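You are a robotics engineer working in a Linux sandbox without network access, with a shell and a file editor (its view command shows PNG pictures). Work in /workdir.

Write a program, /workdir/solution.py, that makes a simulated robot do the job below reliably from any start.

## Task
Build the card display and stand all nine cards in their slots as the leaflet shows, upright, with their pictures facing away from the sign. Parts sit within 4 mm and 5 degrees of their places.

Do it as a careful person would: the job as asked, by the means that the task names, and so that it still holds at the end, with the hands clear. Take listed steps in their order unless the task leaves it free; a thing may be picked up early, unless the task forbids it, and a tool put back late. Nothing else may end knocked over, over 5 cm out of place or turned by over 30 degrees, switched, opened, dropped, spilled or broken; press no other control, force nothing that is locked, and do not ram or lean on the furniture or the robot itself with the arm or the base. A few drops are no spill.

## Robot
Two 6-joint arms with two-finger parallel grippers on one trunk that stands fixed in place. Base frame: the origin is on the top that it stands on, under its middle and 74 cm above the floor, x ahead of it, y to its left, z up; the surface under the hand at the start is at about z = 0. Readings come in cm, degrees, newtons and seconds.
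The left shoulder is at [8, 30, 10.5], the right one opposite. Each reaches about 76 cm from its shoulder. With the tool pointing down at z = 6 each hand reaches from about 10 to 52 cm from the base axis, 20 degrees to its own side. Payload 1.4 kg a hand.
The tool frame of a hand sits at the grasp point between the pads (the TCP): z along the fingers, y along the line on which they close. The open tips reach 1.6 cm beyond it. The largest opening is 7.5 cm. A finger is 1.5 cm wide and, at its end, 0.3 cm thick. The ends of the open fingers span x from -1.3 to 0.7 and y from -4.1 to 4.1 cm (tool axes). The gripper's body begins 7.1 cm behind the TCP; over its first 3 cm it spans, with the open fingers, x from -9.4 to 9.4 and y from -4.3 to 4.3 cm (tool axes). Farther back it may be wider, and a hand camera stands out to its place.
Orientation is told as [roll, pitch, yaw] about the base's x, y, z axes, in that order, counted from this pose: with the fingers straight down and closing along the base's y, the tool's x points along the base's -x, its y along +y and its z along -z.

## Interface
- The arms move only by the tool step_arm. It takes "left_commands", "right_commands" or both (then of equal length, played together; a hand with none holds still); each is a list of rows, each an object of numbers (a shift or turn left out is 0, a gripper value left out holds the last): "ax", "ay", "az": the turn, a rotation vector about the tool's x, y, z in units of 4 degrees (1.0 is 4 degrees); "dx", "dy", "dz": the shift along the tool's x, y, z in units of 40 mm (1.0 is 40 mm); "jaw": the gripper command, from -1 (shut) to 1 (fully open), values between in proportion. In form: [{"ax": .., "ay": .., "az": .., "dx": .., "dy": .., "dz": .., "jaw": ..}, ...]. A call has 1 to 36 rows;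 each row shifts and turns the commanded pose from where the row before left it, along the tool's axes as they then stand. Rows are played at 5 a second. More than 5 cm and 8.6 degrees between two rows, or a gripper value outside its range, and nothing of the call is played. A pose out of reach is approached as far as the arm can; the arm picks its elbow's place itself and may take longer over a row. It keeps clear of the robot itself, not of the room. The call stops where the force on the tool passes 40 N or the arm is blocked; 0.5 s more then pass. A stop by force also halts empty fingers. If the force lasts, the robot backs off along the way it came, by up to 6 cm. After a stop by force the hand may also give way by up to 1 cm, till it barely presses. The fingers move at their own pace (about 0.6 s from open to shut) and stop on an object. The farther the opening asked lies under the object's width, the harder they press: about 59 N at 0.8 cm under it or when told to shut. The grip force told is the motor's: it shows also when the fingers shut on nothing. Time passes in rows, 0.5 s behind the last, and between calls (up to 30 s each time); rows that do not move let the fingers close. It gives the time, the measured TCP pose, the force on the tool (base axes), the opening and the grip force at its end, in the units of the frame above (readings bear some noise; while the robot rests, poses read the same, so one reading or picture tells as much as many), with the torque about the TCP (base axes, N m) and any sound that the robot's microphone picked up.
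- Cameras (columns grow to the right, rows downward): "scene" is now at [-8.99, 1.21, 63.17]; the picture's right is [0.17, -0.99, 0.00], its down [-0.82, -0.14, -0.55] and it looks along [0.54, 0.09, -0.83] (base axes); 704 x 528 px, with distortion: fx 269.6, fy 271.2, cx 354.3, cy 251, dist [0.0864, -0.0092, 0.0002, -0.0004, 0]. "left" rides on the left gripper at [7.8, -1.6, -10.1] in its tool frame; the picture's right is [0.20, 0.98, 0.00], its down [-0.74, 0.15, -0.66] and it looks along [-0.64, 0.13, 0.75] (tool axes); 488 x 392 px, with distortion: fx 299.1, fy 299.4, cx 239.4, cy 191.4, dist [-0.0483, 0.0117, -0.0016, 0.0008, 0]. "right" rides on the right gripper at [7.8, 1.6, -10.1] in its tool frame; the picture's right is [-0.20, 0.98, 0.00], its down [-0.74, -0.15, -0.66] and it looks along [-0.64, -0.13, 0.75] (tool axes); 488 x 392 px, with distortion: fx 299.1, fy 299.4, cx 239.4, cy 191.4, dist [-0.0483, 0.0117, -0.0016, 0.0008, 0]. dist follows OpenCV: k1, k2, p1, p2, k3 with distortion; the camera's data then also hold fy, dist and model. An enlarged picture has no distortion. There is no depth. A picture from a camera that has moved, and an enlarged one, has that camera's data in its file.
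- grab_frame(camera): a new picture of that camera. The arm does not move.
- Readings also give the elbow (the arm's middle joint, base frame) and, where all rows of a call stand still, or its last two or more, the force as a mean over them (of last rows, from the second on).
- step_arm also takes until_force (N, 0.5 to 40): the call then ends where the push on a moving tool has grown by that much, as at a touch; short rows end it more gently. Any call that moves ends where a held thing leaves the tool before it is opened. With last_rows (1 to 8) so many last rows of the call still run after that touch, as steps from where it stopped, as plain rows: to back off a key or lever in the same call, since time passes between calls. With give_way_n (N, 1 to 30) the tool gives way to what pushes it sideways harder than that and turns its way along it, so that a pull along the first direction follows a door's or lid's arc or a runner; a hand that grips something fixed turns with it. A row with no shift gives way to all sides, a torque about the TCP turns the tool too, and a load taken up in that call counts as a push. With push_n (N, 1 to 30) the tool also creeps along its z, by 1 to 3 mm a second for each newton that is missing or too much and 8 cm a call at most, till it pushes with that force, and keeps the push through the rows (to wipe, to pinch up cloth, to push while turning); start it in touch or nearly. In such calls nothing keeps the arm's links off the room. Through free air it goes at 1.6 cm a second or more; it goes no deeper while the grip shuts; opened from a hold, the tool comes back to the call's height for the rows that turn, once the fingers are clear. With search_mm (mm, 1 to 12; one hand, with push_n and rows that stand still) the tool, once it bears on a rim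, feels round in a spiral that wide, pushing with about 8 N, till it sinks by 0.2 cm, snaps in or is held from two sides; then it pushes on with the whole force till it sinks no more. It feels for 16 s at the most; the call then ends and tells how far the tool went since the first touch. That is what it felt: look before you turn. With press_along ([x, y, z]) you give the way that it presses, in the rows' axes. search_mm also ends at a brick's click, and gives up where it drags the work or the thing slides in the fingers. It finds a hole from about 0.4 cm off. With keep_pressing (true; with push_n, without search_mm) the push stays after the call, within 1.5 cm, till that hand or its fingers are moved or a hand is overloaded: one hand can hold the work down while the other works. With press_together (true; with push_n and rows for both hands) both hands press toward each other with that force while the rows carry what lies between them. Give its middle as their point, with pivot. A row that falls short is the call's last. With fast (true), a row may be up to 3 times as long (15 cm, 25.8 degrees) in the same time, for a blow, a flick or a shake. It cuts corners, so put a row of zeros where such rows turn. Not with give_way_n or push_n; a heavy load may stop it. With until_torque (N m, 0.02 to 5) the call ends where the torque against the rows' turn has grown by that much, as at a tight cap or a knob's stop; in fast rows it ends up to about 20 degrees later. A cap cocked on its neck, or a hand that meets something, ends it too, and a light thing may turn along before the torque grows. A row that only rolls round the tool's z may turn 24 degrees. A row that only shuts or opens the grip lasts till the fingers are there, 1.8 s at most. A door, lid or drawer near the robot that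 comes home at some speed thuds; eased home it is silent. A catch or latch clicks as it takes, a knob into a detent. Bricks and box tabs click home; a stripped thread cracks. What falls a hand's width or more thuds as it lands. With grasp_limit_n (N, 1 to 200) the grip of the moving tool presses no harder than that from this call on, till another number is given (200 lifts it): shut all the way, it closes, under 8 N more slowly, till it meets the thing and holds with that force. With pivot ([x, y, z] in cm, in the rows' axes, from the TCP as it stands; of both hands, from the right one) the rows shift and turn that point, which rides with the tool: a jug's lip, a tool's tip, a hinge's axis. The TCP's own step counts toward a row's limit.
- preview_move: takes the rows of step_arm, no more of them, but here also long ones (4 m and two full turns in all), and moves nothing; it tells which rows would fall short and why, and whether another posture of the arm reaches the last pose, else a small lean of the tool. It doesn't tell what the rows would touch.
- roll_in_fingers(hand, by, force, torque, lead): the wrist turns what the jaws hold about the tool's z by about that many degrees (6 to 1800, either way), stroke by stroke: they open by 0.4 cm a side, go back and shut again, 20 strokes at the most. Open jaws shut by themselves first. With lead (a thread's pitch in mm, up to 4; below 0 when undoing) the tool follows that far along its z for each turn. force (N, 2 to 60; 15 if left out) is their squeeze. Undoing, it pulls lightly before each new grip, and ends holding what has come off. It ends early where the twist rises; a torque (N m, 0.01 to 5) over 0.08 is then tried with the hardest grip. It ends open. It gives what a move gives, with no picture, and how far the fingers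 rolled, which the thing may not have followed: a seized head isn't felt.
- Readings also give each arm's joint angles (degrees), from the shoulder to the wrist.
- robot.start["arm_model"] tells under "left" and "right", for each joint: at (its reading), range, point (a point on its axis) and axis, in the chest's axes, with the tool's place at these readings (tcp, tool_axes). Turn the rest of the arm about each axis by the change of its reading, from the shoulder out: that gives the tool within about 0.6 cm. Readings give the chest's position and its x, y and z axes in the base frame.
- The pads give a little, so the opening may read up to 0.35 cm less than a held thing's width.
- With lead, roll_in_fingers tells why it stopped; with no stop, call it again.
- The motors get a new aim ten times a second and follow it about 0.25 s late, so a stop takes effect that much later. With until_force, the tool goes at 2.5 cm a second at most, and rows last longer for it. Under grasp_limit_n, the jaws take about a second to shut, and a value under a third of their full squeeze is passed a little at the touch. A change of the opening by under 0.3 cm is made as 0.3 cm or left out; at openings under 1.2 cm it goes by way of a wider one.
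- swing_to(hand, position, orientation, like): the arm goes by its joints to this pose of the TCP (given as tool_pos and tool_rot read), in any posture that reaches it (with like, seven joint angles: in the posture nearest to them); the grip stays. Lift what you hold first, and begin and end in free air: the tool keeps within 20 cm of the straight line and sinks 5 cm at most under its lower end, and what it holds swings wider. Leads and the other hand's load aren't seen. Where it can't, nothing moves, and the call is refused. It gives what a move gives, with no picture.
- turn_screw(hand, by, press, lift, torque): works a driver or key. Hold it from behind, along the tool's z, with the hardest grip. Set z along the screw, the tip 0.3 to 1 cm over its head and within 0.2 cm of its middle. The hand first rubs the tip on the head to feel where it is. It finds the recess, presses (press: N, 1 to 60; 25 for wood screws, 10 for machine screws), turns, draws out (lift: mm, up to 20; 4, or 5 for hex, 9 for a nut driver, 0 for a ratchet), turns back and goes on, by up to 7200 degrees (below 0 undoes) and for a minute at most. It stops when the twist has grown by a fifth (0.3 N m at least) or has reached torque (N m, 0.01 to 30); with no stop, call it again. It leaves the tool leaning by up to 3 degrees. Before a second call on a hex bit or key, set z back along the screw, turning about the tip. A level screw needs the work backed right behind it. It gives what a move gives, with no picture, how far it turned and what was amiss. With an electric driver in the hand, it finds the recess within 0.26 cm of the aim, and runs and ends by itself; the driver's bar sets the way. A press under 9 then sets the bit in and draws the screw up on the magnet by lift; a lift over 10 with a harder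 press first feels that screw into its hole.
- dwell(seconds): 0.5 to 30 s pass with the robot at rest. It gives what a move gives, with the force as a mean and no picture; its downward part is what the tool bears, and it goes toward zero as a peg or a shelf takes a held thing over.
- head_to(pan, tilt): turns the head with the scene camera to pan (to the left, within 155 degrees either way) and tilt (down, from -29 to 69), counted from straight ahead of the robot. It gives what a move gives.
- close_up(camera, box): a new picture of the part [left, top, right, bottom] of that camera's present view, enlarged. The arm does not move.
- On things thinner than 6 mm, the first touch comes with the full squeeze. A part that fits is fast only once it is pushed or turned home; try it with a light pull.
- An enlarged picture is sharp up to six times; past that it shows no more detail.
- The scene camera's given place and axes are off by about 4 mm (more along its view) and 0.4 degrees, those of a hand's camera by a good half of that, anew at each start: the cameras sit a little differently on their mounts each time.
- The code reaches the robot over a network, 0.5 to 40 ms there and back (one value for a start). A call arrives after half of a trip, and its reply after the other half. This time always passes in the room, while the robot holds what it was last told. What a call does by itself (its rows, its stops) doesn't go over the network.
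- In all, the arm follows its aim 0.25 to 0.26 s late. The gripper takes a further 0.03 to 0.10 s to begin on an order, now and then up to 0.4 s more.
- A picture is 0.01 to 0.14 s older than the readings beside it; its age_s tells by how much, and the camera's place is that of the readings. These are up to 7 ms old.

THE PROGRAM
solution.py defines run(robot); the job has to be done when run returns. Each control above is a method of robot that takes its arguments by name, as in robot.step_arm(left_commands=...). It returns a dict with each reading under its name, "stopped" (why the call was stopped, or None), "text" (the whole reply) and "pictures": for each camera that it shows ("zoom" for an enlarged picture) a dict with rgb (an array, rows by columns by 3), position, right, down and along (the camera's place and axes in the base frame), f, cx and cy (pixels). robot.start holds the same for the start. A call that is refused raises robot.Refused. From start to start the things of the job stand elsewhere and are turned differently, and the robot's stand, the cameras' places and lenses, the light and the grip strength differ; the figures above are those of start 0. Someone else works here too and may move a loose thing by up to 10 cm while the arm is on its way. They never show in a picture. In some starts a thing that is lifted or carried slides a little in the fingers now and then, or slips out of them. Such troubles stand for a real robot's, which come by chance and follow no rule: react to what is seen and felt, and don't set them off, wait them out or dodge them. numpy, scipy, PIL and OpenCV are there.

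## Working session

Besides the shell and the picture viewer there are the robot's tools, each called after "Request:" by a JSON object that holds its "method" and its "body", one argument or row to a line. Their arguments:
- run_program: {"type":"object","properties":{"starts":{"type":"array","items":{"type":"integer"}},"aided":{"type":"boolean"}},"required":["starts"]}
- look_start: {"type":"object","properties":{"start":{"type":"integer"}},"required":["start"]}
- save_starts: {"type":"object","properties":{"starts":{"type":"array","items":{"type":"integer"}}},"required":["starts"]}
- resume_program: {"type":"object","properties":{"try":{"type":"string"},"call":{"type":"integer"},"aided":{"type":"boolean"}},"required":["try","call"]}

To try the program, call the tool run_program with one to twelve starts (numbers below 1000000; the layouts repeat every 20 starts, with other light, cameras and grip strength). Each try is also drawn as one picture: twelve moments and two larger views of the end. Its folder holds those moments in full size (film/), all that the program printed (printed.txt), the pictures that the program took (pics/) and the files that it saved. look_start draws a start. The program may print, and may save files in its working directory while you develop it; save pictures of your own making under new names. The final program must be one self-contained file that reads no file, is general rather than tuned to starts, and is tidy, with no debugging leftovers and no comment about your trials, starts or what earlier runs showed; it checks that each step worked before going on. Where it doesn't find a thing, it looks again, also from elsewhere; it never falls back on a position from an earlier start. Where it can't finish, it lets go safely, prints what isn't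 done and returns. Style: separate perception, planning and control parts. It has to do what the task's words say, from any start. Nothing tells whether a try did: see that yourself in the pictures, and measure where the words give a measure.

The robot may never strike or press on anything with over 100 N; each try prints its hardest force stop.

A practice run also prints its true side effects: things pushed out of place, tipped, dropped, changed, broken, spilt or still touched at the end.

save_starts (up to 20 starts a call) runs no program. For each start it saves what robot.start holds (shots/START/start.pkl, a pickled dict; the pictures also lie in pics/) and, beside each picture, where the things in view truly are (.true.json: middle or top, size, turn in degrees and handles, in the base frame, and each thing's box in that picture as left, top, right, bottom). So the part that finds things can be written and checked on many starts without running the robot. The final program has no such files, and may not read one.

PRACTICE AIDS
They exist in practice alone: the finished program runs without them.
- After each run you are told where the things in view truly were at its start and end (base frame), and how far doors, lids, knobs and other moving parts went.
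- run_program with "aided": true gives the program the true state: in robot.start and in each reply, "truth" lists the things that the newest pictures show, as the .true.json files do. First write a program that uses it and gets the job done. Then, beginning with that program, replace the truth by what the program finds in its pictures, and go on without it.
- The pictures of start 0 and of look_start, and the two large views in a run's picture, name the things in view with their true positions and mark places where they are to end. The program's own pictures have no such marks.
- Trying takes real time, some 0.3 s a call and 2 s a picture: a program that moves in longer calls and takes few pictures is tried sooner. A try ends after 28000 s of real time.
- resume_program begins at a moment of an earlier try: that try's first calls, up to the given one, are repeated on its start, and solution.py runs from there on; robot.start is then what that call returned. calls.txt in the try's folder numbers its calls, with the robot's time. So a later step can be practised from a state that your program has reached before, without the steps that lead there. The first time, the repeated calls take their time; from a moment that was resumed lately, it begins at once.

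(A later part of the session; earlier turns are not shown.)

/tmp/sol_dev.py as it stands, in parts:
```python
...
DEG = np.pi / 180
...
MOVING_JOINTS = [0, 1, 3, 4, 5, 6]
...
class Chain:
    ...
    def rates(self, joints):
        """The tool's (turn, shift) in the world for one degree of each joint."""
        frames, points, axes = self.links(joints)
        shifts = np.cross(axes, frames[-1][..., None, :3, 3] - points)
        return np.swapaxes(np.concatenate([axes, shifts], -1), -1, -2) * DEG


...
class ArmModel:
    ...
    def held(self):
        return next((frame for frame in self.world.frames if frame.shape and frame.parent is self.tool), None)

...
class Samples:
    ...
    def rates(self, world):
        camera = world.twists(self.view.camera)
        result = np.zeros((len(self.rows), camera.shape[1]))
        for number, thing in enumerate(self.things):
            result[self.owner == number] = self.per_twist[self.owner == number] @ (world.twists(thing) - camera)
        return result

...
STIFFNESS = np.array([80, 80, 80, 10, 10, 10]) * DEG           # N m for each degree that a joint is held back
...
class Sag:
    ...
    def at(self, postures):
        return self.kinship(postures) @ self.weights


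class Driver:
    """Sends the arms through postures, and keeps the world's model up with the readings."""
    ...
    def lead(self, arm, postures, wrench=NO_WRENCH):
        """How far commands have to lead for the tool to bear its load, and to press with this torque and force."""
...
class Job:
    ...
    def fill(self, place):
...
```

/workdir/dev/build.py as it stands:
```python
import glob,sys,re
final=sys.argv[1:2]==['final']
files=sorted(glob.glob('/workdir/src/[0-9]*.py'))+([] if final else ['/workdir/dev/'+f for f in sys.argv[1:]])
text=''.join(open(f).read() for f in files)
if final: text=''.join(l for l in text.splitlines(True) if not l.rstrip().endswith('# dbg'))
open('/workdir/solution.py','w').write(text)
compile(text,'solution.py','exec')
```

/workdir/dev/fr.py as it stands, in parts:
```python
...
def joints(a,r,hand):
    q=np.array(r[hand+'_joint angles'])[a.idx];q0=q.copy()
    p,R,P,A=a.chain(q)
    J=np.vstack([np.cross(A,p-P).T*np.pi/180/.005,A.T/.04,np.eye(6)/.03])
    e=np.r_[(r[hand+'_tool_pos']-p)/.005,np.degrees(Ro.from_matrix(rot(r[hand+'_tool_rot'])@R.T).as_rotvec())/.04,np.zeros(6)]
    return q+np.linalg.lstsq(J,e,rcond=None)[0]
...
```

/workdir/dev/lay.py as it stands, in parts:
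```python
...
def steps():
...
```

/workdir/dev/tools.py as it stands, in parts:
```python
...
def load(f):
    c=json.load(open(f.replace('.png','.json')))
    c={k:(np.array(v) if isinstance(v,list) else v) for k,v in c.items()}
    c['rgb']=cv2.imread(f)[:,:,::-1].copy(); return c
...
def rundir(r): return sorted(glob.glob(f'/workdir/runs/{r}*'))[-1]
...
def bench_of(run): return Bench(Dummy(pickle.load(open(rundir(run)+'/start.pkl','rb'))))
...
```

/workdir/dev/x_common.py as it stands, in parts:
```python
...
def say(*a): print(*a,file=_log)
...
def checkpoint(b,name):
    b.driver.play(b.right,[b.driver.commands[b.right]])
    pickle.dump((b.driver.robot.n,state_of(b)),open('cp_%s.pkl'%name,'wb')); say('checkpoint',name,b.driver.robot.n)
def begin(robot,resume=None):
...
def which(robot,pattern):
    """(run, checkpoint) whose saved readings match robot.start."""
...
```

```bash
cd /workdir/dev; cat >> x_common.py <<'E'
def _after(cls,name):
    f=getattr(cls,name)
    def g(self,*a,**k):
        say('>',name,'t=%.0f'%time.process_time()); r=f(self,*a,**k); b=self.bench
        if isinstance(b.driver.robot,Counted): checkpoint(b,'%s%d'%(name,b.driver.robot.n+1))
        return r
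    setattr(cls,name,g)
for _c,_n in ((Hands,'take'),(Hands,'hand_over'),(Job,'fill'),(Job,'set_base'),(Job,'get_to_know')): _after(_c,_n)
E
cat > x_a.py <<'E'


def run(robot):
    b=begin(robot,which(robot,'0[2-9][0-9]*')); j=b.job
    for k,place in enumerate(j.steps[0][::-1]+j.steps[1]):
        if not place.part: j.fill(place)
    say('cpu',time.process_time())
E
python3 build.py x_common.py x_a.py
```

```text
(no output)
```

Request:
{"method": "resume_program", "body": {
  "try": "026_start2",
  "call": 110
}}

```text
start 2: the program ran to its end; ended at 456 s after 138 calls; force stops 0; side effects: none; picture: runs/028_start2/film.png
truly, at the start (base frame, cm): display base middle [42.0, -10.4, 2.5], turned 139.0 degrees; stepped side middle [22.6, 22.3, 6.2], turned 135.0 degrees; sign post middle [10.3, 9.4, 10.5], turned 135.0 degrees; stepped side middle [19.7, 25.1, 6.2], turned 135.0 degrees; sign post middle [10.5, 15.6, 10.5], turned 135.0 degrees; display sign middle [61.3, -21.2, 2.8], turned -140.0 degrees; card shelf middle [73.7, -35.9, 1.3], turned -140.0 degrees; red tree card middle [24.7, 15.1, 5.0], turned 135.0 degrees; blue star card middle [29.1, 7.0, 5.0], turned 135.0 degrees; yellow bauble card middle [17.1, 7.5, 5.0], turned 135.0 degrees; card shelf middle [69.4, -30.8, 1.3], turned -140.0 degrees; green heart card middle [36.7, 14.6, 5.0], turned 135.0 degrees; pink snowman card middle [28.6, 18.9, 5.0], turned 135.0 degrees; purple wreath card middle [32.9, 10.8, 5.0], turned 135.0 degrees; card shelf middle [65.2, -25.8, 1.3], turned -140.0 degrees; orange gift card middle [25.2, 3.2, 5.0], turned 135.0 degrees
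truly, at the end (base frame, cm): display base middle [40.3, -16.6, 2.5], turned 53.0 degrees; stepped side middle [48.9, -8.1, 6.3], turned 53.0 degrees; sign post middle [10.2, 9.6, 10.5], turned 135.0 degrees; stepped side middle [34.4, -27.2, 6.3], turned 53.0 degrees; sign post middle [10.4, 15.8, 10.5], turned 135.0 degrees; display sign middle [61.4, -21.4, 2.8], turned -140.0 degrees; card shelf middle [73.8, -36.0, 1.3], turned -140.0 degrees; red tree card middle [24.6, 15.4, 5.0], turned 135.0 degrees; blue star card middle [29.0, 7.3, 5.0], turned 135.0 degrees; card shelf middle [69.5, -31.0, 1.3], turned -140.0 degrees; green heart card middle [36.6, 15.0, 5.0], turned 135.0 degrees; pink snowman card middle [28.4, 19.3, 5.0], turned 135.0 degrees; purple wreath card middle [32.8, 11.2, 5.0], turned 135.0 degrees; card shelf middle [45.2, -20.4, 4.8], turned -127.0 degrees; orange gift card middle [25.2, 3.5, 5.0], turned 135.0 degrees; teal snowflake card middle [20.8, 11.6, 5.0], turned 135.0 degrees
```

```bash
cd /workdir; cat $(ls -d runs/* | tail -1)/log.txt
```

```text
resume (np.float64(0.016070273958970205), ('026_start2', 'base'))
> fill t=0
plan right side 0.7 -2.17 [('right', array([0. , 5.5, 8.3]))]
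> take t=1
  [115] look right z1.0 white tray 463/0.64
    doubt 0.37
  approach right side way 9 moved [ 0.04 -0.01 -0.02] match 0.5533021229154923
  closed 0.82 of 0.9
  [122] look right z1.0 white tray 359/0.76 side 55/0.82
  in hand side 0.818319360776381 [-0.04  0.04  0.11] [-0.12 -1.11 -0.05]
checkpoint take123 123
  [126] look right z1.0 base 78/1.00 green tray 185/0.84 side 55/0.85
  in hand side 0.8487519353628159 [ 0.1   0.01 -0.09] [ 0.11 -0.82 -0.2 ]
    doubt 2.72
  [128] look right z1.6 base 136/0.75 green tray 171/0.89 side 73/0.90
    doubt 1.14
  [129] look right z1.4 base 129/0.76 green tray 152/0.92 side 68/0.88
    doubt 0.92
  lined up right side 0 True [-0.01 -0.02  2.04] [-0.3  0.4 -0.2] doubt 1.12
   enter 0 [ 0.5  -0.48  1.71] [-1.4 -0.8 -0.3] [0.37 0.05]
   enter 4 [ 0.43 -0.49  1.61] [-1.5 -0.6 -0.1] [ 0.28 -0.06]
   enter 8 [ 0.41 -0.37  1.42] [-1.5 -0.4  0.2] [ 0.08 -0.25]
  [139] look right z1.0 base 84/0.83 green tray 126/0.83 side 54/0.92
  in hand side 0.9239361446212839 [-0.13  0.   -0.22] [ 0.   -0.04  0.01]
    doubt 1.24
  [140] look right z1.5 base 97/0.64 green tray 166/0.72 side 73/0.94
    doubt 0.82
  lined up right side 1 False [ 0.03 -0.11  1.83] [-0.2  0.2  0.1] doubt 1.24
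   enter 0 [ 0.07 -0.15  1.21] [-0.4  0.3  0.2] [-0.25 -0.33]
   enter 4 [-0.01 -0.1   0.48] [0.2 0.8 0. ] [-1.04 -1.  ]
   home 2 [ 0.   -0.21  0.44] [-0.3  0.7  0.1] [0.47 0.41]
   home 7 [-0.04 -0.13  0.32] [-0.3  1.   0.1] [0.35 0.29]
   home 12 [-0.06  0.1  -0.02] [0.  1.4 0.4] [-0.03 -0.02]
  [159] look right z1.0 base 213/0.72 green tray 137/0.74
placed right side 0.6027244336997406 [-0.02  0.    0.13] [0.1 0.1 0.2]
checkpoint fill160 160
> fill t=4
plan left side 0.7 -2.33 [('left', array([ 0. , -1. ,  5.3])), ('right', array([0. , 5.5, 8.3]))]
> take t=4
  [162] look left z1.0 white tray 253/0.83
    doubt 0.34
  approach left side way 16 moved [-0.01  0.07 -0.02] match 0.8960319467079945
  closed 0.82 of 0.9
  [168] look left z1.0 white tray 193/0.86 side 84/0.86
  in hand side 0.8647339273066748 [ 0.12 -0.02 -0.07] [0.06 0.52 0.08]
checkpoint take169 169
> hand_over t=4
  [174] look left z1.0 base 99/0.64 white tray 32/0.65 side 90/0.91
  in hand side 0.9111358546548419 [-0.01  0.01  0.04] [-0.08 -0.05 -0.01]
  [176] look right z1.0 white tray 317/0.76 side 70/0.81
    doubt 0.29
  approach right side way 20 moved [-0.02  0.04  0.14] match 0.8096411362290382
  closed 0.83 of 0.9
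  [184] look right z1.0 white tray 193/0.85 side 90/0.65
  in hand side 0.6542178246710035 [0.04 0.   0.21] [-0.04 -1.12  0.04]
checkpoint hand_over187 187
  [190] look right z1.0 green tray 37/0.78 side 61/0.95
  in hand side 0.9500607164179693 [ 0.12  0.04 -0.25] [ 0.18 -0.17 -0.1 ]
    doubt 1.67
  [193] look left z2.3 base 149/0.82 side 184/0.87
    doubt 0.42
  lined up left side 0 True [-0.07 -0.03  1.95] [-0.   0.2 -0.3] doubt 0.78
   enter 0 [ 0.22 -0.25  1.75] [-0.8 -0.5 -0.4] [0.35 0.16]
   enter 4 [ 0.19 -0.24  1.69] [-0.7 -0.4 -0.4] [0.27 0.11]
   enter 8 [ 0.17 -0.07  1.52] [-0.4 -0.5 -0.5] [ 0.06 -0.02]
  [201] look right z1.0 green tray 81/0.80 side 60/0.92
  in hand side 0.9179872512817383 [ 0.09  0.   -0.04] [ 0.02 -0.82 -0.05]
    doubt 1.25
  [202] look left z2.9 base 144/0.79 side 98/0.91
    doubt 0.32
  lined up left side 1 True [-0.07 -0.03  1.92] [-0.1  0.4 -0.3] doubt 0.85
   enter 0 [-0.04 -0.17  1.26] [-0.3  0.4 -0.5] [-0.2  -0.28]
   enter 4 [-0.11  0.02  0.86] [ 0.4  0.7 -0.3] [-0.69 -0.6 ]
   home 2 [-0.01  0.01  0.08] [ 0.3  0.3 -0.5] [0.04 0.12]
   home 7 [-0.09  0.12 -0.13] [ 0.7  0.1 -0.6] [-0.21 -0.05]
  [213] look right z1.0 base 104/0.80 green tray 66/0.96
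placed left side 0.8845937449327657 [-0.05  0.    0.05] [ 0.1  0.  -0.2]
checkpoint fill214 214
> fill t=7
plan front shelf 0.7 -2.91 [('right', array([-3.5 ,  0.  ,  2.25]))]
> take t=7
  [217] look right z1.0 base 45/0.81 green tray 538/0.92
    doubt 0.20
  approach right shelf way 20 moved [ 0.02  0.04 -0.02] match 0.9652777777777778
  closed 3.52 of 3.6
  [223] look right z1.0 green tray 231/0.87 shelf 130/0.85
  in hand shelf 0.850735237965217 [-0.24  0.05 -0.12] [-0.42 -0.16 -0.09]
checkpoint take224 224
  [226] look right z1.0 base 124/0.79 white tray 25/0.77 green tray 123/0.95 shelf 132/0.82
  in hand shelf 0.8192505100459764 [ 0.01 -0.   -0.  ] [0.   0.02 0.03]
    doubt 0.95
  lined up front shelf 0 False [ 0.02 -0.02  2.54] [ 1.1  0.4 -0. ] doubt 1.11
   enter 0 [ 0.19 -0.08  1.79] [1.1 0.4 0.2] [-0.22 -0.39]
   enter 4 [-0.19  0.23  0.96] [1.9 1.8 0.1] [-0.78 -1.51]
   enter 8 [-0.29  0.26  0.04] [2.6 2.8 0.3] [-1.47 -2.65]
   home 2 [-0.19  0.27  0.13] [2.5 2.5 0.3] [ 0.65 -0.4 ]
   home 7 [-0.25  0.25 -0.27] [2.7 3.  0.3] [ 0.36 -0.9 ]
   home 12 [-0.38  0.18 -0.46] [2.9 3.4 0.2] [ 0.25 -1.17]
   home 18 [-0.48  0.22 -0.62] [3.1 3.8 0.1] [ 0.17 -1.41]
  [248] look right z1.0 base 304/0.89 white tray 56/0.77 green tray 182/0.93
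placed front shelf 0.9672298115773463 [-0.01  0.04 -0.03] [-0.1 -0.1  0.2]
checkpoint fill249 249
cpu 8.308165821
```

```bash
cd /workdir/dev; cat >> x_common.py <<'E'
_play=Driver.play; PLAYS=[]
def play(self,arm,commands,*a,**k):
    q0,c0=arm.joints.copy(),self.commands[arm].copy()
    try: return _play(self,arm,commands,*a,**k)
    finally:
        if isinstance(self.robot,Counted):
            h=arm.held(); f=sys._getframe(1)
            pickle.dump(dict(n=self.robot.n,hand=arm.hand,by=f.f_code.co_name+'<'+f.f_back.f_code.co_name,q0=q0,c0=c0,q=arm.joints.copy(),c=np.array(commands)[-8:],held=h and h.name,sag=self.sags[arm].at(arm.joints),lead=self.lead(arm,arm.joints),force=LAST.get(arm.hand+'_contact_force')),open('plays.pkl','ab'))
Driver.play=play
_note=Driver.note; LAST={}
def note(self,reply): LAST.update({k:v for k,v in reply.items() if k!='pictures'}); return _note(self,reply)
Driver.note=note
E
cat >> tools.py <<'E'
def plays(run):
    out=[]; f=open(rundir(run)+'/plays.pkl','rb')
    while True:
        try: out.append(pickle.load(f))
        except EOFError: return out
E
cat > pl.py <<'E'
from tools import *
a,b=int(sys.argv[2]),int(sys.argv[3])
for p in plays(sys.argv[1]):
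    if a<=p['n']<=b: print(p['n'],p['hand'][0],p['by'][:18].ljust(18),'dq',p['q']-p['q0'],'c-q-lead',p['c'][-1]-p['q']-p['lead'],'F',p['force'])
E
cat > x_a.py <<'E'


def run(robot):
    b=begin(robot,which(robot,'0[2-9][0-9]*')); j=b.job
    for k,place in enumerate(j.steps[0][::-1]):
        if not place.part: j.fill(place)
    say('cpu',time.process_time())
E
python3 build.py x_common.py x_a.py
```

```text
(no output)
```

Request:
{"method": "resume_program", "body": {
  "try": "028_start2",
  "call": 123
}}

```text
start 2: the program crashed; ended at 263 s after 4 calls; force stops 0; side effects: display side0 is still touched; picture: runs/029_start2/film.png
truly, at the start (base frame, cm): display base middle [42.0, -10.4, 2.5], turned 139.0 degrees; stepped side middle [22.6, 22.3, 6.2], turned 135.0 degrees; sign post middle [10.3, 9.4, 10.5], turned 135.0 degrees; stepped side middle [19.7, 25.1, 6.2], turned 135.0 degrees; sign post middle [10.5, 15.6, 10.5], turned 135.0 degrees; display sign middle [61.3, -21.2, 2.8], turned -140.0 degrees; card shelf middle [73.7, -35.9, 1.3], turned -140.0 degrees; red tree card middle [24.7, 15.1, 5.0], turned 135.0 degrees; blue star card middle [29.1, 7.0, 5.0], turned 135.0 degrees; yellow bauble card middle [17.1, 7.5, 5.0], turned 135.0 degrees; card shelf middle [69.4, -30.8, 1.3], turned -140.0 degrees; green heart card middle [36.7, 14.6, 5.0], turned 135.0 degrees; pink snowman card middle [28.6, 18.9, 5.0], turned 135.0 degrees; purple wreath card middle [32.9, 10.8, 5.0], turned 135.0 degrees; card shelf middle [65.2, -25.8, 1.3], turned -140.0 degrees; orange gift card middle [25.2, 3.2, 5.0], turned 135.0 degrees
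truly, at the end (base frame, cm): display base middle [40.3, -16.6, 2.5], turned 53.0 degrees; stepped side middle [22.6, 4.5, 29.0], turned 22.0 degrees; sign post middle [10.2, 9.6, 10.5], turned 135.0 degrees; stepped side middle [19.5, 25.4, 6.2], turned 135.0 degrees; sign post middle [10.4, 15.8, 10.5], turned 135.0 degrees; display sign middle [61.4, -21.4, 2.8], turned -140.0 degrees; card shelf middle [73.8, -36.0, 1.3], turned -140.0 degrees; red tree card middle [24.6, 15.4, 5.0], turned 135.0 degrees; blue star card middle [29.0, 7.3, 5.0], turned 135.0 degrees; yellow bauble card middle [17.0, 7.7, 5.0], turned 135.0 degrees; card shelf middle [69.5, -31.0, 1.3], turned -140.0 degrees; green heart card middle [36.6, 15.0, 5.0], turned 135.0 degrees; pink snowman card middle [28.4, 19.3, 5.0], turned 135.0 degrees; purple wreath card middle [32.8, 11.2, 5.0], turned 135.0 degrees; card shelf middle [65.2, -26.0, 1.3], turned -140.0 degrees; orange gift card middle [25.2, 3.5, 5.0], turned 135.0 degrees
Traceback (most recent call last):
  File "solution.py", line 2399, in run
    if not place.part: j.fill(place)
                       ~~~~~~^^^^^^^
  File "solution.py", line 2377, in g
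    say('>',name,'t=%.0f'%time.process_time()); r=f(self,*a,**k); b=self.bench
                                                  ~^^^^^^^^^^^^^
  File "solution.py", line 2291, in fill
    self.hands.put_in(legs[-1].arm, place)
    ~~~~~~~~~~~~~~~~~^^^^^^^^^^^^^^^^^^^^^
  File "solution.py", line 2141, in put_in
    self.inspect(arm)
    ~~~~~~~~~~~~^^^^^
  File "solution.py", line 2102, in inspect
    raise Astray(part)
<run_path>.Astray: the side is not where it should be
```

```bash
cd /workdir; grep -v "look\|doubt [0-9.]*$" $(ls -d runs/* | tail -1)/log.txt | head -24; cd dev; python3 pl.py 029 124 150
```

```text
resume (np.float64(11.670000000000002), ('028_start2', 'hand_over187'))
> fill t=0
plan left side 0.7 -0.36 [('right', array([-0.  ,  5.7 ,  8.37]))]
  in hand side 0.0 [-0.  0.  0.] [ 0.  0. -0.]
  in hand side 0.0 [ 0. -0. -0.] [-0. -0.  0.]
```

Request:
{"method": "resume_program", "body": {
  "try": "028_start2",
  "call": 122
}}

```text
start 2: the program ran to its end; ended at 379 s after 71 calls; force stops 0; side effects: none; picture: runs/030_start2/film.png
truly, at the start (base frame, cm): display base middle [42.0, -10.4, 2.5], turned 139.0 degrees; stepped side middle [22.6, 22.3, 6.2], turned 135.0 degrees; sign post middle [10.3, 9.4, 10.5], turned 135.0 degrees; stepped side middle [19.7, 25.1, 6.2], turned 135.0 degrees; sign post middle [10.5, 15.6, 10.5], turned 135.0 degrees; display sign middle [61.3, -21.2, 2.8], turned -140.0 degrees; card shelf middle [73.7, -35.9, 1.3], turned -140.0 degrees; red tree card middle [24.7, 15.1, 5.0], turned 135.0 degrees; blue star card middle [29.1, 7.0, 5.0], turned 135.0 degrees; yellow bauble card middle [17.1, 7.5, 5.0], turned 135.0 degrees; card shelf middle [69.4, -30.8, 1.3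], turned -140.0 degrees; green heart card middle [36.7, 14.6, 5.0], turned 135.0 degrees; pink snowman card middle [28.6, 18.9, 5.0], turned 135.0 degrees; purple wreath card middle [32.9, 10.8, 5.0], turned 135.0 degrees; card shelf middle [65.2, -25.8, 1.3], turned -140.0 degrees; orange gift card middle [25.2, 3.2, 5.0], turned 135.0 degrees
truly, at the end (base frame, cm): display base middle [40.2, -16.6, 2.5], turned 52.0 degrees; stepped side middle [48.9, -8.2, 6.3], turned 52.0 degrees; sign post middle [10.2, 9.6, 10.5], turned 135.0 degrees; stepped side middle [34.2, -27.2, 6.3], turned 52.0 degrees; sign post middle [10.4, 15.8, 10.5], turned 135.0 degrees; display sign middle [61.4, -21.4, 2.8], turned -140.0 degrees; card shelf middle [73.8, -36.0, 1.3], turned -140.0 degrees; red tree card middle [24.6, 15.4, 5.0], turned 135.0 degrees; blue star card middle [29.0, 7.3, 5.0], turned 135.0 degrees; yellow bauble card middle [17.0, 7.7, 5.0], turned 135.0 degrees; card shelf middle [69.5, -31.0, 1.3], turned -140.0 degrees; green heart card middle [36.6, 15.0, 5.0], turned 135.0 degrees; pink snowman card middle [28.4, 19.3, 5.0], turned 135.0 degrees; purple wreath card middle [32.8, 11.2, 5.0], turned 135.0 degrees; card shelf middle [65.2, -26.0, 1.3], turned -140.0 degrees; orange gift card middle [25.2, 3.5, 5.0], turned 135.0 degrees
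```

```bash
cd /workdir; grep -v "look\|^ *doubt [0-9.]*$" $(ls -d runs/* | tail -1)/log.txt | head -22; cd dev; python3 pl.py 030 124 150
```

```text
resume (np.float64(0.01999999999999602), ('028_start2', 'take123'))
> fill t=0
plan right side 0.7 -0.34 [('right', array([-0.04,  5.65,  8.32]))]
  in hand side 0.8768082715697207 [-0.07  0.02 -0.43] [ 0.09  4.16 -0.11]
  lined up right side 0 True [ 0.08 -0.    2.04] [ 0.1 -0.   0. ] doubt 1.03
   enter 0 [ 0.05 -0.02  0.93] [0.1 0.1 0. ] [-0.58 -0.56]
   home 2 [-0.04 -0.12  0.42] [-0.5  0.5  0.1] [0.48 0.36]
   home 7 [-0.08 -0.06  0.27] [-0.5  0.6  0.2] [0.33 0.21]
   home 12 [-0.12  0.24 -0.08] [-0.3  1.1  0.3] [-0.05 -0.12]
placed right side 0.6178937048851689 [-0.    0.01 -0.17] [-0.2  0.   0.1]
checkpoint fill142 142
> fill t=2
plan left side 0.7 -2.33 [('left', array([ 0. , -1. ,  5.3])), ('right', array([0. , 5.5, 8.3]))]
> take t=3
  approach left side way 15 moved [ 0.02  0.07 -0.  ] match 0.8529310097177345
  closed 0.82 of 0.9
  in hand side 0.8163570302078523 [ 0.1  -0.02 -0.08] [-0.49  0.34  0.27]
checkpoint take152 152
> hand_over t=3
  in hand side 0.9057875759899616 [0.07 0.   0.11] [ 0.17 -1.09  0.07]
  approach right side way 20 moved [ 0.12 -0.01  0.15] match 0.5691497244247018
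  closed 0.83 of 0.9
125 r follow<go          dq [-39.29   6.52  -9.75  26.72  14.28  46.07] c-q-lead [-0.05  1.22 -1.31  1.04  0.68  0.49] F [1.0, 1.3, 1.0]
127 r glide<put_in       dq [  0.9   -2.1   12.06 -10.9    4.57   0.75] c-q-lead [ 0.28 -0.15  0.2   0.48  0.02  0.04] F [-1.5, -1.1, 0.2]
130 r settle<line_up     dq [-0.16 -0.09  0.09 -0.47 -0.26 -0.57] c-q-lead [ 0.16  0.09 -0.09  0.48 -0.49 -0.  ] F [1.1, -0.1, -0.2]
131 r settle<line_up     dq [-0.09  0.05 -0.32  0.45 -0.28 -0.01] c-q-lead [ 0.13 -0.19  0.3   0.2  -0.68  0.01] F [-0.4, -0.6, -1.2]
132 r settle<line_up     dq [ 0.04  0.01 -0.45  0.49 -0.61 -0.06] c-q-lead [ 0.03 -0.05  0.52 -0.08 -0.37 -0.05] F [2.2, 2.3, 1.4]
133 r settle<line_up     dq [ 0.05  0.02  0.16 -0.05  0.02 -0.04] c-q-lead [ 0.01 -0.06  0.28  0.14 -0.34  0.03] F [0.5, 0.1, -0.7]
134 r glide<lower        dq [-0.   -0.03  2.59 -2.39  0.03  0.02] c-q-lead [ 0.01 -0.16  0.08 -0.09 -0.03 -0.01] F [2.0, 1.0, 0.4]
135 r glide<lower        dq [ 0.2   0.12  1.26 -1.09  0.66 -0.01] c-q-lead [-0.19  0.44  1.36 -0.73 -1.4  -0.  ] F [-0.3, 1.5, 2.0]
136 r glide<lower        dq [ 0.07 -0.05  0.41 -0.26  0.02  0.04] c-q-lead [-0.07  2.24  1.23  1.18 -2.63 -0.09] F [-2.5, 0.5, 5.0]
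137 r glide<lower        dq [ 0.31  0.45 -0.04  0.24 -0.09  0.24] c-q-lead [-0.31  3.3   2.69  1.46 -4.4  -0.32] F [-1.9, -2.1, 9.1]
138 r relax<put_in       dq [ 0.24 -0.12 -0.36  0.19  0.38  0.4 ] c-q-lead [-0.24  0.11  0.37 -0.19 -0.38 -0.4 ] F [1.5, 1.3, 0.1]
139 r set_fingers<put_in dq [-0.01 -0.02  0.08 -0.07 -0.   -0.01] c-q-lead [-0.23 -0.04  0.17 -0.23 -0.05 -0.38] F [-0.2, -0.8, 0.3]
140 r glide<withdraw     dq [  3.84   1.51 -12.25  13.76   0.21   5.02] c-q-lead [0.15 0.15 0.23 0.01 0.29 0.05] F [-3.6, -5.7, -2.7]
142 r checkpoint<g       dq [-0.09 -0.04  0.01 -0.22 -0.06 -0.18] c-q-lead [ 0.16  0.11  0.45 -0.11  0.3   0.01] F [-1.8, -2.6, -1.0]
144 l follow<go          dq [-44.41  16.49  33.7   45.97 -14.23  28.53] c-q-lead [-0.4   0.17  0.26  0.58 -0.37  0.48] F [-0.7, 0.6, 0.5]
146 l glide<approach     dq [-0.38 -0.12  0.76 -0.05 -0.14 -0.06] c-q-lead [ 0.   -0.52  0.17  0.08 -0.08  0.39] F [0.8, 1.0, -0.8]
147 l glide<approach     dq [  3.12  -1.18  14.26 -13.71  -1.06   3.34] c-q-lead [ 0.3  -0.21  0.46 -0.62 -0.25  0.31] F [1.3, 0.3, 0.3]
148 l settle<approach    dq [ 0.05  0.47 -0.06 -0.3  -0.4  -0.07] c-q-lead [ 0.18 -0.27  0.06 -0.    0.18  0.07] F [1.0, 0.5, -0.2]
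149 l set_fingers<close  dq [-0.07  0.02 -0.02  0.02  0.03 -0.07] c-q-lead [ 0.25 -0.29  0.07 -0.02  0.15  0.14] F [0.7, -0.2, -0.7]
150 l glide<withdraw     dq [  0.06  -4.24 -10.46  14.95  -0.19  -0.19] c-q-lead [ 0.04 -0.56 -0.67  0.34  0.16  0.28] F [0.2, 0.5, -1.0]
```

```bash
cd /workdir/dev; python3 pl.py 030 124 250 | grep follow; python3 - <<'E'
from tools import *
for p in plays('030'):
    if p['n'] in (125,127,134,140) or 'follow' in p['by']: print(p['n'],p['hand'],'sag',p['sag'],'load',p['lead']-p['sag'],p['q'])
E
sed -n 120,128p ../runs/030_start2/calls.txt; ls ../runs/030_start2
```

```text
125 r follow<go          dq [-39.29   6.52  -9.75  26.72  14.28  46.07] c-q-lead [-0.05  1.22 -1.31  1.04  0.68  0.49] F [1.0, 1.3, 1.0]
144 l follow<go          dq [-44.41  16.49  33.7   45.97 -14.23  28.53] c-q-lead [-0.4   0.17  0.26  0.58 -0.37  0.48] F [-0.7, 0.6, 0.5]
153 r follow<park        dq [-75.64 -53.35  26.18 -41.62 -37.52 -82.71] c-q-lead [-0.32 -0.38  0.3  -0.41 -0.46 -0.51] F [1.4, -0.2, 0.2]
155 l follow<go          dq [ 29.45  38.25 -47.69 -48.72 -38.36  15.13] c-q-lead [ 0.29  0.6  -0.6  -0.24 -0.23  0.64] F [-3.1, 1.3, -2.1]
157 r follow<go          dq [101.64  11.71  68.01 -96.19  56.17 -58.7 ] c-q-lead [ 0.12  0.33  0.43 -0.17  0.26 -0.09] F [0.9, -0.1, 0.9]
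167 l follow<park        dq [ 21.45 -47.31  17.37 -18.87  59.47 -34.17] c-q-lead [-0.28  0.05 -0.51 -0.03 -0.21 -0.06] F [1.6, -0.3, 1.7]
170 r follow<go          dq [ -7.74 -27.51  -3.55 115.25  27.43 143.36] c-q-lead [-0.09  0.43 -0.14  1.13 -0.83  1.31] F [0.3, 1.1, 0.0]
173 l follow<go          dq [ -3.18  42.07  -0.71   8.7  -59.9   68.71] c-q-lead [-0.19  0.85 -0.63  0.64 -0.52  0.39] F [-1.9, -0.1, -0.3]
125 right sag [ 0.03 -0.1   0.13 -0.07  0.06  0.02] load [ 0.   -0.18 -0.11 -0.12  0.29  0.  ] [ 40.16  38.24  51.34  81.23 122.95  76.83]
127 right sag [ 0.05  0.27 -0.7   0.38  0.32  0.18] load [ 0.   -0.18 -0.11 -0.13  0.33  0.01] [ 41.15  36.26  63.15  70.58 127.59  77.75]
134 right sag [ 0.05  0.26 -0.68  0.37  0.31  0.17] load [ 0.   -0.18 -0.11 -0.12  0.32  0.01] [ 41.06  36.25  65.05  68.94 126.47  77.25]
140 right sag [ 0.04  0.31 -0.79  0.42  0.34  0.2 ] load [0. 0. 0. 0. 0. 0.] [ 45.7   38.13  54.16  81.72 127.65  82.94]
144 left sag [-0.03  0.11 -0.1   0.12 -0.11 -0.27] load [0. 0. 0. 0. 0. 0.] [-14.35   1.47 113.25  86.14  75.57  28.92]
153 right sag [ 0.03 -0.07 -0.27  0.05 -0.05 -0.06] load [0. 0. 0. 0. 0. 0.] [-29.84 -15.12  80.03  40.19  90.22   0.3 ]
155 left sag [-0.01  0.09 -0.23  0.26 -0.09 -0.27] load [ 0.   -0.18 -0.12 -0.17 -0.45  0.17] [18.03 34.53 69.97 38.38 35.57 47.22]
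157 right sag [ 0.04 -0.01 -0.01  0.02  0.08 -0.05] load [0. 0. 0. 0. 0. 0.] [ 71.91  -3.39 148.08 -56.07 146.59 -58.34]
167 left sag [ 0.22 -0.02  0.17 -0.14  0.25 -0.22] load [0. 0. 0. 0. 0. 0.] [ 30.43 -15.55  80.83  39.81  90.45  -0.15]
170 right sag [ 0.12  0.03 -0.13  0.17  0.24  0.16] load [ 0.   -0.07 -0.11 -0.07  0.59  0.01] [ 50.76 -19.51 132.94  59.26 160.31  84.95]
173 left sag [-0.01  0.09 -0.33  0.24 -0.17 -0.07] load [0. 0. 0. 0. 0. 0.] [27.17 26.63 79.98 48.66 30.38 68.56]
120 248.1 s step_arm
121 248.1 s grab_frame
122 249.1 s step_arm
123 257.9 s step_arm
124 261.2 s step_arm
125 261.2 s grab_frame
126 264.0 s step_arm
127 264.1 s close_up
128 264.5 s close_up
calls.txt
cp_fill142.pkl
cp_fill194.pkl
cp_hand_over169.pkl
cp_take152.pkl
film
film.png
log.txt
looks
pics
plays.pkl
printed.txt
solution.py
start.pkl
```

```bash
cd /workdir; grep -h "sag sd" runs/022*/log.txt | head -12; cd dev; python3 - <<'E'
from tools import *
for p in plays('030'):
    if p['hand']=='right' and p['n']>156: print(p['n'],p['by'][:14].ljust(14),(p['held'] or '-')[:1],'dq',np.round(p['q']-p['q0'],1),'c-q-load',p['c'][-1]-p['q']-p['lead']+p['sag'])
E
```

```text
left sag sd [0.11 0.23 0.24 0.27 0.21 0.12] res [0.05 0.09 0.14 0.21 0.1  0.07]
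right sag sd [0.15 0.24 0.17 0.23 0.22 0.26] res [0.1  0.17 0.07 0.12 0.13 0.12]
left sag sd [0.09 0.2  0.27 0.3  0.18 0.17] res [0.03 0.11 0.15 0.2  0.1  0.07]
right sag sd [0.15 0.21 0.3  0.27 0.25 0.18] res [0.13 0.09 0.18 0.12 0.18 0.12]
left sag sd [0.24 0.18 0.23 0.28 0.31 0.25] res [0.17 0.09 0.14 0.12 0.15 0.14]
right sag sd [0.18 0.21 0.39 0.3  0.31 0.26] res [0.11 0.17 0.26 0.23 0.14 0.13]
left sag sd [0.14 0.18 0.28 0.12 0.22 0.25] res [0.08 0.09 0.13 0.05 0.13 0.11]
right sag sd [0.14 0.23 0.31 0.2  0.24 0.21] res [0.09 0.13 0.21 0.1  0.09 0.08]
left sag sd [0.14 0.22 0.16 0.2  0.18 0.17] res [0.07 0.11 0.12 0.1  0.09 0.07]
right sag sd [0.25 0.27 0.3  0.3  0.36 0.25] res [0.13 0.21 0.2  0.17 0.15 0.15]
left sag sd [0.14 0.24 0.35 0.29 0.3  0.22] res [0.06 0.08 0.13 0.1  0.17 0.1 ]
right sag sd [0.14 0.19 0.31 0.33 0.29 0.16] res [0.08 0.1  0.18 0.16 0.17 0.07]
157 follow<go      - dq [101.6  11.7  68.  -96.2  56.2 -58.7] c-q-load [ 0.17  0.33  0.43 -0.16  0.33 -0.13]
159 glide<approach - dq [-1.   0.2  0.6 -0.5 -1.4 -0. ] c-q-load [-0.08  0.06  0.12 -0.66  0.03  0.02]
160 glide<approach - dq [-12.7  11.3 -11.7   0.3 -12.3  -0.1] c-q-load [-0.02  0.23 -0.64  0.16 -0.26  0.33]
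161 settle<approac - dq [-0.  -0.1 -0.1  0.2 -0.2  0.1] c-q-load [ 0.04 -0.01 -0.18 -0.17 -0.11  0.06]
162 settle<approac - dq [ 0.1 -0.  -0.3  0.4 -0.   0.1] c-q-load [-0.09 -0.06  0.04 -0.46 -0.25  0.09]
163 set_fingers<cl - dq [-0.   0.   0.  -0.5  0.1 -0.1] c-q-load [-0.08 -0.09  0.01  0.07 -0.36  0.2 ]
169 checkpoint<g   s dq [0. 0. 0. 0. 0. 0.] c-q-load [-0.1   0.04  0.12  0.78 -0.35  0.39]
170 follow<go      s dq [ -7.7 -27.5  -3.6 115.2  27.4 143.4] c-q-load [ 0.03  0.45 -0.26  1.31 -0.59  1.47]
172 glide<put_in   s dq [-1.   1.5  5.4 -8.9 -0.8 -2.5] c-q-load [-0.28 -0.02  0.21 -0.26 -0.51 -0.11]
175 settle<line_up s dq [-0.2  1.5 -0.4  0.4 -0.1  1.3] c-q-load [-0.03 -0.36 -0.06 -0.2  -0.09 -0.07]
176 settle<line_up s dq [-0.   0.   0.1 -0.1  0.2  0.4] c-q-load [ 0.11  0.43 -0.41  0.71 -0.04  0.83]
177 settle<line_up s dq [-0.1 -0.3 -0.1 -0.3 -0.1 -0.4] c-q-load [ 0.22  0.53 -0.26  0.91 -0.01  1.15]
178 settle<line_up s dq [ 0.1  0.1  0.   0.2  0.1 -0. ] c-q-load [ 0.07  0.32 -0.34  0.51 -0.15  0.6 ]
179 settle<line_up s dq [ 0.1  0.6 -0.3  0.9 -0.   1.7] c-q-load [-0.01 -0.22 -0.07 -0.25 -0.09 -0.77]
180 settle<line_up s dq [ 0.3  0.2 -0.1  0.3  0.1  0.3] c-q-load [-0.13  0.01 -0.17  0.2   0.14  0.18]
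181 settle<line_up s dq [-0.  -0.1  0.   0.3  0.2 -0. ] c-q-load [ 0.06  0.26 -0.23  0.05  0.21  0.33]
182 settle<line_up s dq [-0.1  0.1  0.  -0.4  0.1  0. ] c-q-load [ 0.17  0.1  -0.27  0.71  0.12  0.85]
183 settle<line_up s dq [-0.   0.  -0.   0.1 -0.  -0. ] c-q-load [ 0.08  0.15 -0.19  0.36  0.08  0.6 ]
184 settle<line_up s dq [ 0.1 -0.3 -0.1  0.4  0.   0.2] c-q-load [-0.07  0.39 -0.15  0.    0.04  0.34]
185 glide<lower    s dq [ 0.1  1.1  1.3 -1.5  0.5  0.3] c-q-load [ 0.05  0.5   0.24 -0.6  -0.61  0.64]
186 glide<lower    s dq [ 0.2  0.2  0.2 -0.3 -0.  -0.3] c-q-load [-0.01  1.    0.24  1.06 -3.36  1.12]
187 glide<lower    s dq [-0.3  1.   0.8 -1.1 -1.6  0.1] c-q-load [ 0.42  0.78  0.38  2.07 -5.01  0.68]
188 glide<lower    s dq [-0.   0.2 -0.1  0.2  0.4  0.6] c-q-load [ 0.17  0.74  0.1   0.52 -2.16  0.21]
189 glide<lower    s dq [ 0.2  0.8  0.1 -0.2 -0.   0.2] c-q-load [-0.01  0.76  0.86  1.04 -5.74  0.61]
190 relax<put_in   s dq [ 0.   0.1 -0.2 -0.   0.6 -0.5] c-q-load [ 0.14  0.45 -0.21  0.75 -0.73  1.37]
191 set_fingers<pu - dq [0.1 0.  0.  0.4 0.  1.2] c-q-load [ 0.04  0.34 -0.34  0.36 -0.18  0.14]
192 glide<withdraw - dq [ 10.1   5.8 -14.7  37.   -2.1  29.1] c-q-load [ 0.34  0.13 -0.25  0.22 -0.42  0.59]
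194 checkpoint<g   - dq [-0.2 -0.1  0.1 -0.4  0.1 -0.4] c-q-load [ 0.34 -0.01 -0.16  0.05 -0.37  0.34]
```

```bash
cd /workdir/dev; sed -i "s/force=LAST.get(arm.hand+'_contact_force'))/force=LAST.get(arm.hand+'_contact_force'),torque=LAST.get(arm.hand+'_torque'),ja=LAST.get(arm.hand+'_joint angles'),text=LAST.get('text'))/" x_common.py; python3 build.py x_common.py x_a.py; cat > pl2.py <<'E'
from tools import *
a,b=int(sys.argv[2]),int(sys.argv[3]); B=bench_of(sys.argv[1])
for p in plays(sys.argv[1]):
    if a<=p['n']<=b:
        ch=B.world.arms[p['hand']].chain; tau=-(ch.rates(p['q']).T@(np.r_[p['torque'],p['force']]*[1,1,1,.01,.01,.01]))/DEG
        print(p['n'],p['hand'][0],p['by'][:8],'dq',np.round(p['q']-p['q0'],1),'c-q',p['c'][-1]-p['q'],'byF',tau/STIFFNESS)
E
```

```text
(no output)
```

Request:
{"method": "resume_program", "body": {
  "try": "030_start2",
  "call": 167
}}

```text
start 2: the program ran to its end; ended at 372 s after 23 calls; force stops 0; side effects: none; picture: runs/031_start2/film.png
truly, at the start (base frame, cm): display base middle [42.0, -10.4, 2.5], turned 139.0 degrees; stepped side middle [22.6, 22.3, 6.2], turned 135.0 degrees; sign post middle [10.3, 9.4, 10.5], turned 135.0 degrees; stepped side middle [19.7, 25.1, 6.2], turned 135.0 degrees; sign post middle [10.5, 15.6, 10.5], turned 135.0 degrees; display sign middle [61.3, -21.2, 2.8], turned -140.0 degrees; card shelf middle [73.7, -35.9, 1.3], turned -140.0 degrees; red tree card middle [24.7, 15.1, 5.0], turned 135.0 degrees; blue star card middle [29.1, 7.0, 5.0], turned 135.0 degrees; yellow bauble card middle [17.1, 7.5, 5.0], turned 135.0 degrees; card shelf middle [69.4, -30.8, 1.3], turned -140.0 degrees; green heart card middle [36.7, 14.6, 5.0], turned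 135.0 degrees; pink snowman card middle [28.6, 18.9, 5.0], turned 135.0 degrees; purple wreath card middle [32.9, 10.8, 5.0], turned 135.0 degrees; card shelf middle [65.2, -25.8, 1.3], turned -140.0 degrees; orange gift card middle [25.2, 3.2, 5.0], turned 135.0 degrees
truly, at the end (base frame, cm): display base middle [40.3, -16.6, 2.5], turned 53.0 degrees; stepped side middle [45.8, -12.2, 2.7], turned 68.0 degrees; sign post middle [10.2, 9.6, 10.5], turned 135.0 degrees; stepped side middle [34.3, -27.2, 6.3], turned 53.0 degrees; sign post middle [10.4, 15.8, 10.5], turned 135.0 degrees; display sign middle [61.4, -21.4, 2.8], turned -140.0 degrees; card shelf middle [73.8, -36.0, 1.3], turned -140.0 degrees; red tree card middle [24.6, 15.4, 5.0], turned 135.0 degrees; blue star card middle [29.0, 7.3, 5.0], turned 135.0 degrees; yellow bauble card middle [17.0, 7.7, 5.0], turned 135.0 degrees; card shelf middle [69.5, -31.0, 1.3], turned -140.0 degrees; green heart card middle [36.6, 15.0, 5.0], turned 135.0 degrees; pink snowman card middle [28.4, 19.3, 5.0], turned 135.0 degrees; purple wreath card middle [32.8, 11.2, 5.0], turned 135.0 degrees; card shelf middle [65.2, -26.0, 1.3], turned -140.0 degrees; orange gift card middle [25.2, 3.5, 5.0], turned 135.0 degrees
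```

```bash
cd /workdir; grep -v "look\|^ *doubt [0-9.]*$" $(ls -d runs/* | tail -1)/log.txt | head -12; cd dev; python3 pl2.py 031 124 190;  python3 - <<'E'
from tools import *
P=plays('031'); print(P[0]['text']); print([np.round(np.array(p['ja'])[MOVING_JOINTS]-p['q'],1) for p in P[:4]])
E
```

```text
resume (np.float64(0.0800000000000125), ('030_start2', 'hand_over169'))
> fill t=1
plan left side 0.7 -0.36 [('right', array([0.01, 6.09, 8.44]))]
  in hand side 0.9435088410973549 [-0.23  0.05 -0.25] [0.23 0.91 0.03]
  lined up left side 0 False [0.03 0.01 2.04] [-0.7 -0.3 -0.7] doubt 1.22
   enter 0 [-0.06 -0.15  1.22] [-1.4  0.2 -0.6] [-0.12 -0.43]
   enter 4 [-0.12 -0.05  0.9 ] [-1.3  0.5 -0.7] [-0.45 -0.74]
   home 2 [-0.12 -0.11  0.04] [-1.6  0.6 -0.8] [ 0.23 -0.15]
   home 7 [-0.12  0.05 -0.18] [-1.4  0.5 -0.8] [-0.03 -0.34]
placed left side 0.87291945492635 [-0.07  0.02  0.07] [-0.2  0.4  0. ]
checkpoint fill192 192
cpu 2.044403152
170 r follow<g dq [ -7.6 -27.1  -3.8 115.7  26.9 144. ] c-q [-0.15 -0.06 -0.77  0.75  0.95  0.81] byF [-0.01 -0.18 -0.27 -0.27  1.6   0.17]
172 r glide<pu dq [ -0.6   1.9   7.4 -10.7   0.7  -1.9] c-q [ 0.04 -0.   -0.24  0.56  1.05  0.52] byF [-0.16 -0.09 -0.03  0.35  1.36 -0.03]
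174 r settle<l dq [-0.1  0.4 -0.6  0.8 -0.   1.1] c-q [-0.1  -0.18  0.05 -0.48  0.81 -0.71] byF [ 0.03 -0.05 -0.07 -0.01  0.42  0.04]
175 r settle<l dq [-0.   0.   0.   0.1  0.3  0.1] c-q [ 0.02  0.09 -0.16  0.05  0.67  0.14] byF [ 0.04 -0.03  0.06  0.38 -0.01 -0.03]
176 r settle<l dq [ 0.1  0.   0.  -0.1 -0.   0.5] c-q [ 0.09  0.08 -0.15  0.21  0.8  -0.14] byF [ 0.11 -0.02  0.02  0.42  0.08 -0.23]
177 r settle<l dq [-0.2  0.2  0.   0.3  0.   0.1] c-q [ 0.21 -0.14 -0.16 -0.18  0.73 -0.2 ] byF [ 0.07  0.02 -0.07 -0.48 -0.04  0.13]
178 r settle<l dq [ 0.4  0.3 -0.1 -0.5  0.1 -0.5] c-q [-0.05 -0.31 -0.06  0.23  0.69  0.3 ] byF [-0.04 -0.2  -0.34 -0.61  1.38  0.24]
179 r settle<l dq [-0.1 -0.1  0.   0.3 -0.  -0.2] c-q [ 0.02 -0.19 -0.17 -0.14  0.77  0.07] byF [ 0.37 -0.05 -0.33 -1.3  -0.29  0.3 ]
180 r settle<l dq [ 0.2  0.  -0.3  0.6  0.   1.5] c-q [-0.17 -0.43  0.13 -0.57  0.72 -1.05] byF [ 0.16 -0.14 -0.3  -0.89  0.61  0.37]
181 r settle<l dq [-0.2  0.2  0.  -0.3  0.1 -0.4] c-q [ 0.   -0.36 -0.08  0.12  0.68 -0.01] byF [ 0.25 -0.05 -0.26 -0.77  0.25  0.03]
182 r settle<l dq [ 0.   0.   0.1  0.1 -0.   0.1] c-q [-0.06 -0.28 -0.12 -0.17  0.74 -0.37] byF [ 0.06 -0.08 -0.24 -1.    0.56  0.44]
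183 r settle<l dq [ 0.  -0.3 -0.1  0.2  0.   0.2] c-q [-0.03 -0.15 -0.03 -0.25  0.68 -0.46] byF [ 0.16 -0.08 -0.26 -0.88  0.26  0.24]
184 r glide<lo dq [ 0.1  1.2  1.7 -2.3  0.7  0.1] c-q [-0.09  0.05 -0.08 -0.03  0.14  0.35] byF [-0.25 -0.01  0.17  0.93  0.9  -0.2 ]
185 r glide<lo dq [ 0.2  0.9  0.   0.5 -0.1  1.1] c-q [-0.16 -0.02  0.65 -0.15 -2.37 -0.73] byF [ 0.22  0.11  0.17  0.34 -3.31  0.23]
186 r glide<lo dq [ 0.2  1.6  1.3 -2.   0.4  0.8] c-q [-0.13 -0.09  0.32 -0.01 -1.23 -0.32] byF [-0.16  0.1   0.17  0.27 -0.9  -0.01]
187 r glide<lo dq [ 0.2  0.3  0.1  0.3 -0.3  0.8] c-q [-0.21  0.96  1.05 -0.05 -4.69 -0.45] byF [ 0.17  0.91  1.   -0.69 -5.74  0.21]
188 r relax<pu dq [-0.4 -0.2 -0.1 -0.4  0.5 -0.9] c-q [ 0.39  0.43 -0.14  0.8   0.33  1.36] byF [-0.21 -0.    0.1   0.8   0.6  -0.35]
189 r set_fing dq [ 0.3  0.1 -0.1  0.6  0.   1.1] c-q [ 0.12  0.3  -0.04  0.22  0.29  0.29] byF [-0.05 -0.01  0.14  0.73  0.13 -0.15]
190 r glide<wi dq [  8.1   4.5 -11.3  31.4  -1.3  25.3] c-q [ 0.07  0.64 -0.57  0.47 -0.53  0.81] byF [ 0.47 -0.03 -0.53 -2.06  0.09  0.57]
clock: 345.8
left_tool_pos: [37.74, 11.49, 41.03]
left_tool_rot: [0.3, -74.7, -30.6]
left_contact_force: [0.0, 0.3, -0.4]
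left_torque: [0.03, -0.02, -0.02]
left_width: 2.91
left_grasp_force: 0.1
left_joint angles: [30.2, -15.4, 0.0, 80.8, 40.0, 89.9, -0.1]
left_elbow: [1.7, 32.5, 35.97]
right_tool_pos: [29.46, -23.43, 13.98]
right_tool_rot: [7.3, -69.8, -44.4]
right_contact_force: [0.0, 0.0, -1.3]
right_torque: [0.04, 0.09, 0.02]
right_width: 0.83
right_grasp_force: 53.8
right_joint angles: [51.0, -18.9, 0.0, 132.5, 60.2, 159.8, 86.0]
right_elbow: [1.9, -35.09, 35.51]
right joints allow a turn about the tool's z of: [30.0, -230.0]
chest position: [-0.01, 0.01, 10.52]
chest axes: [[1.0, 0.0, 0.0], [0.0, 1.0, 0.0], [0.0, 0.0, 1.0]]
[array([ 0.1,  0.2, -0.2,  0.5, -0. ,  0.4]), array([ 0.1, -0. , -0. ,  0.1, -0.1,  0.1]), array([-0. ,  0.1, -0.1,  0.1, -0.1,  0.2]), array([ 0.1, -0. , -0.1,  0.2,  0. ,  0.2])]
```

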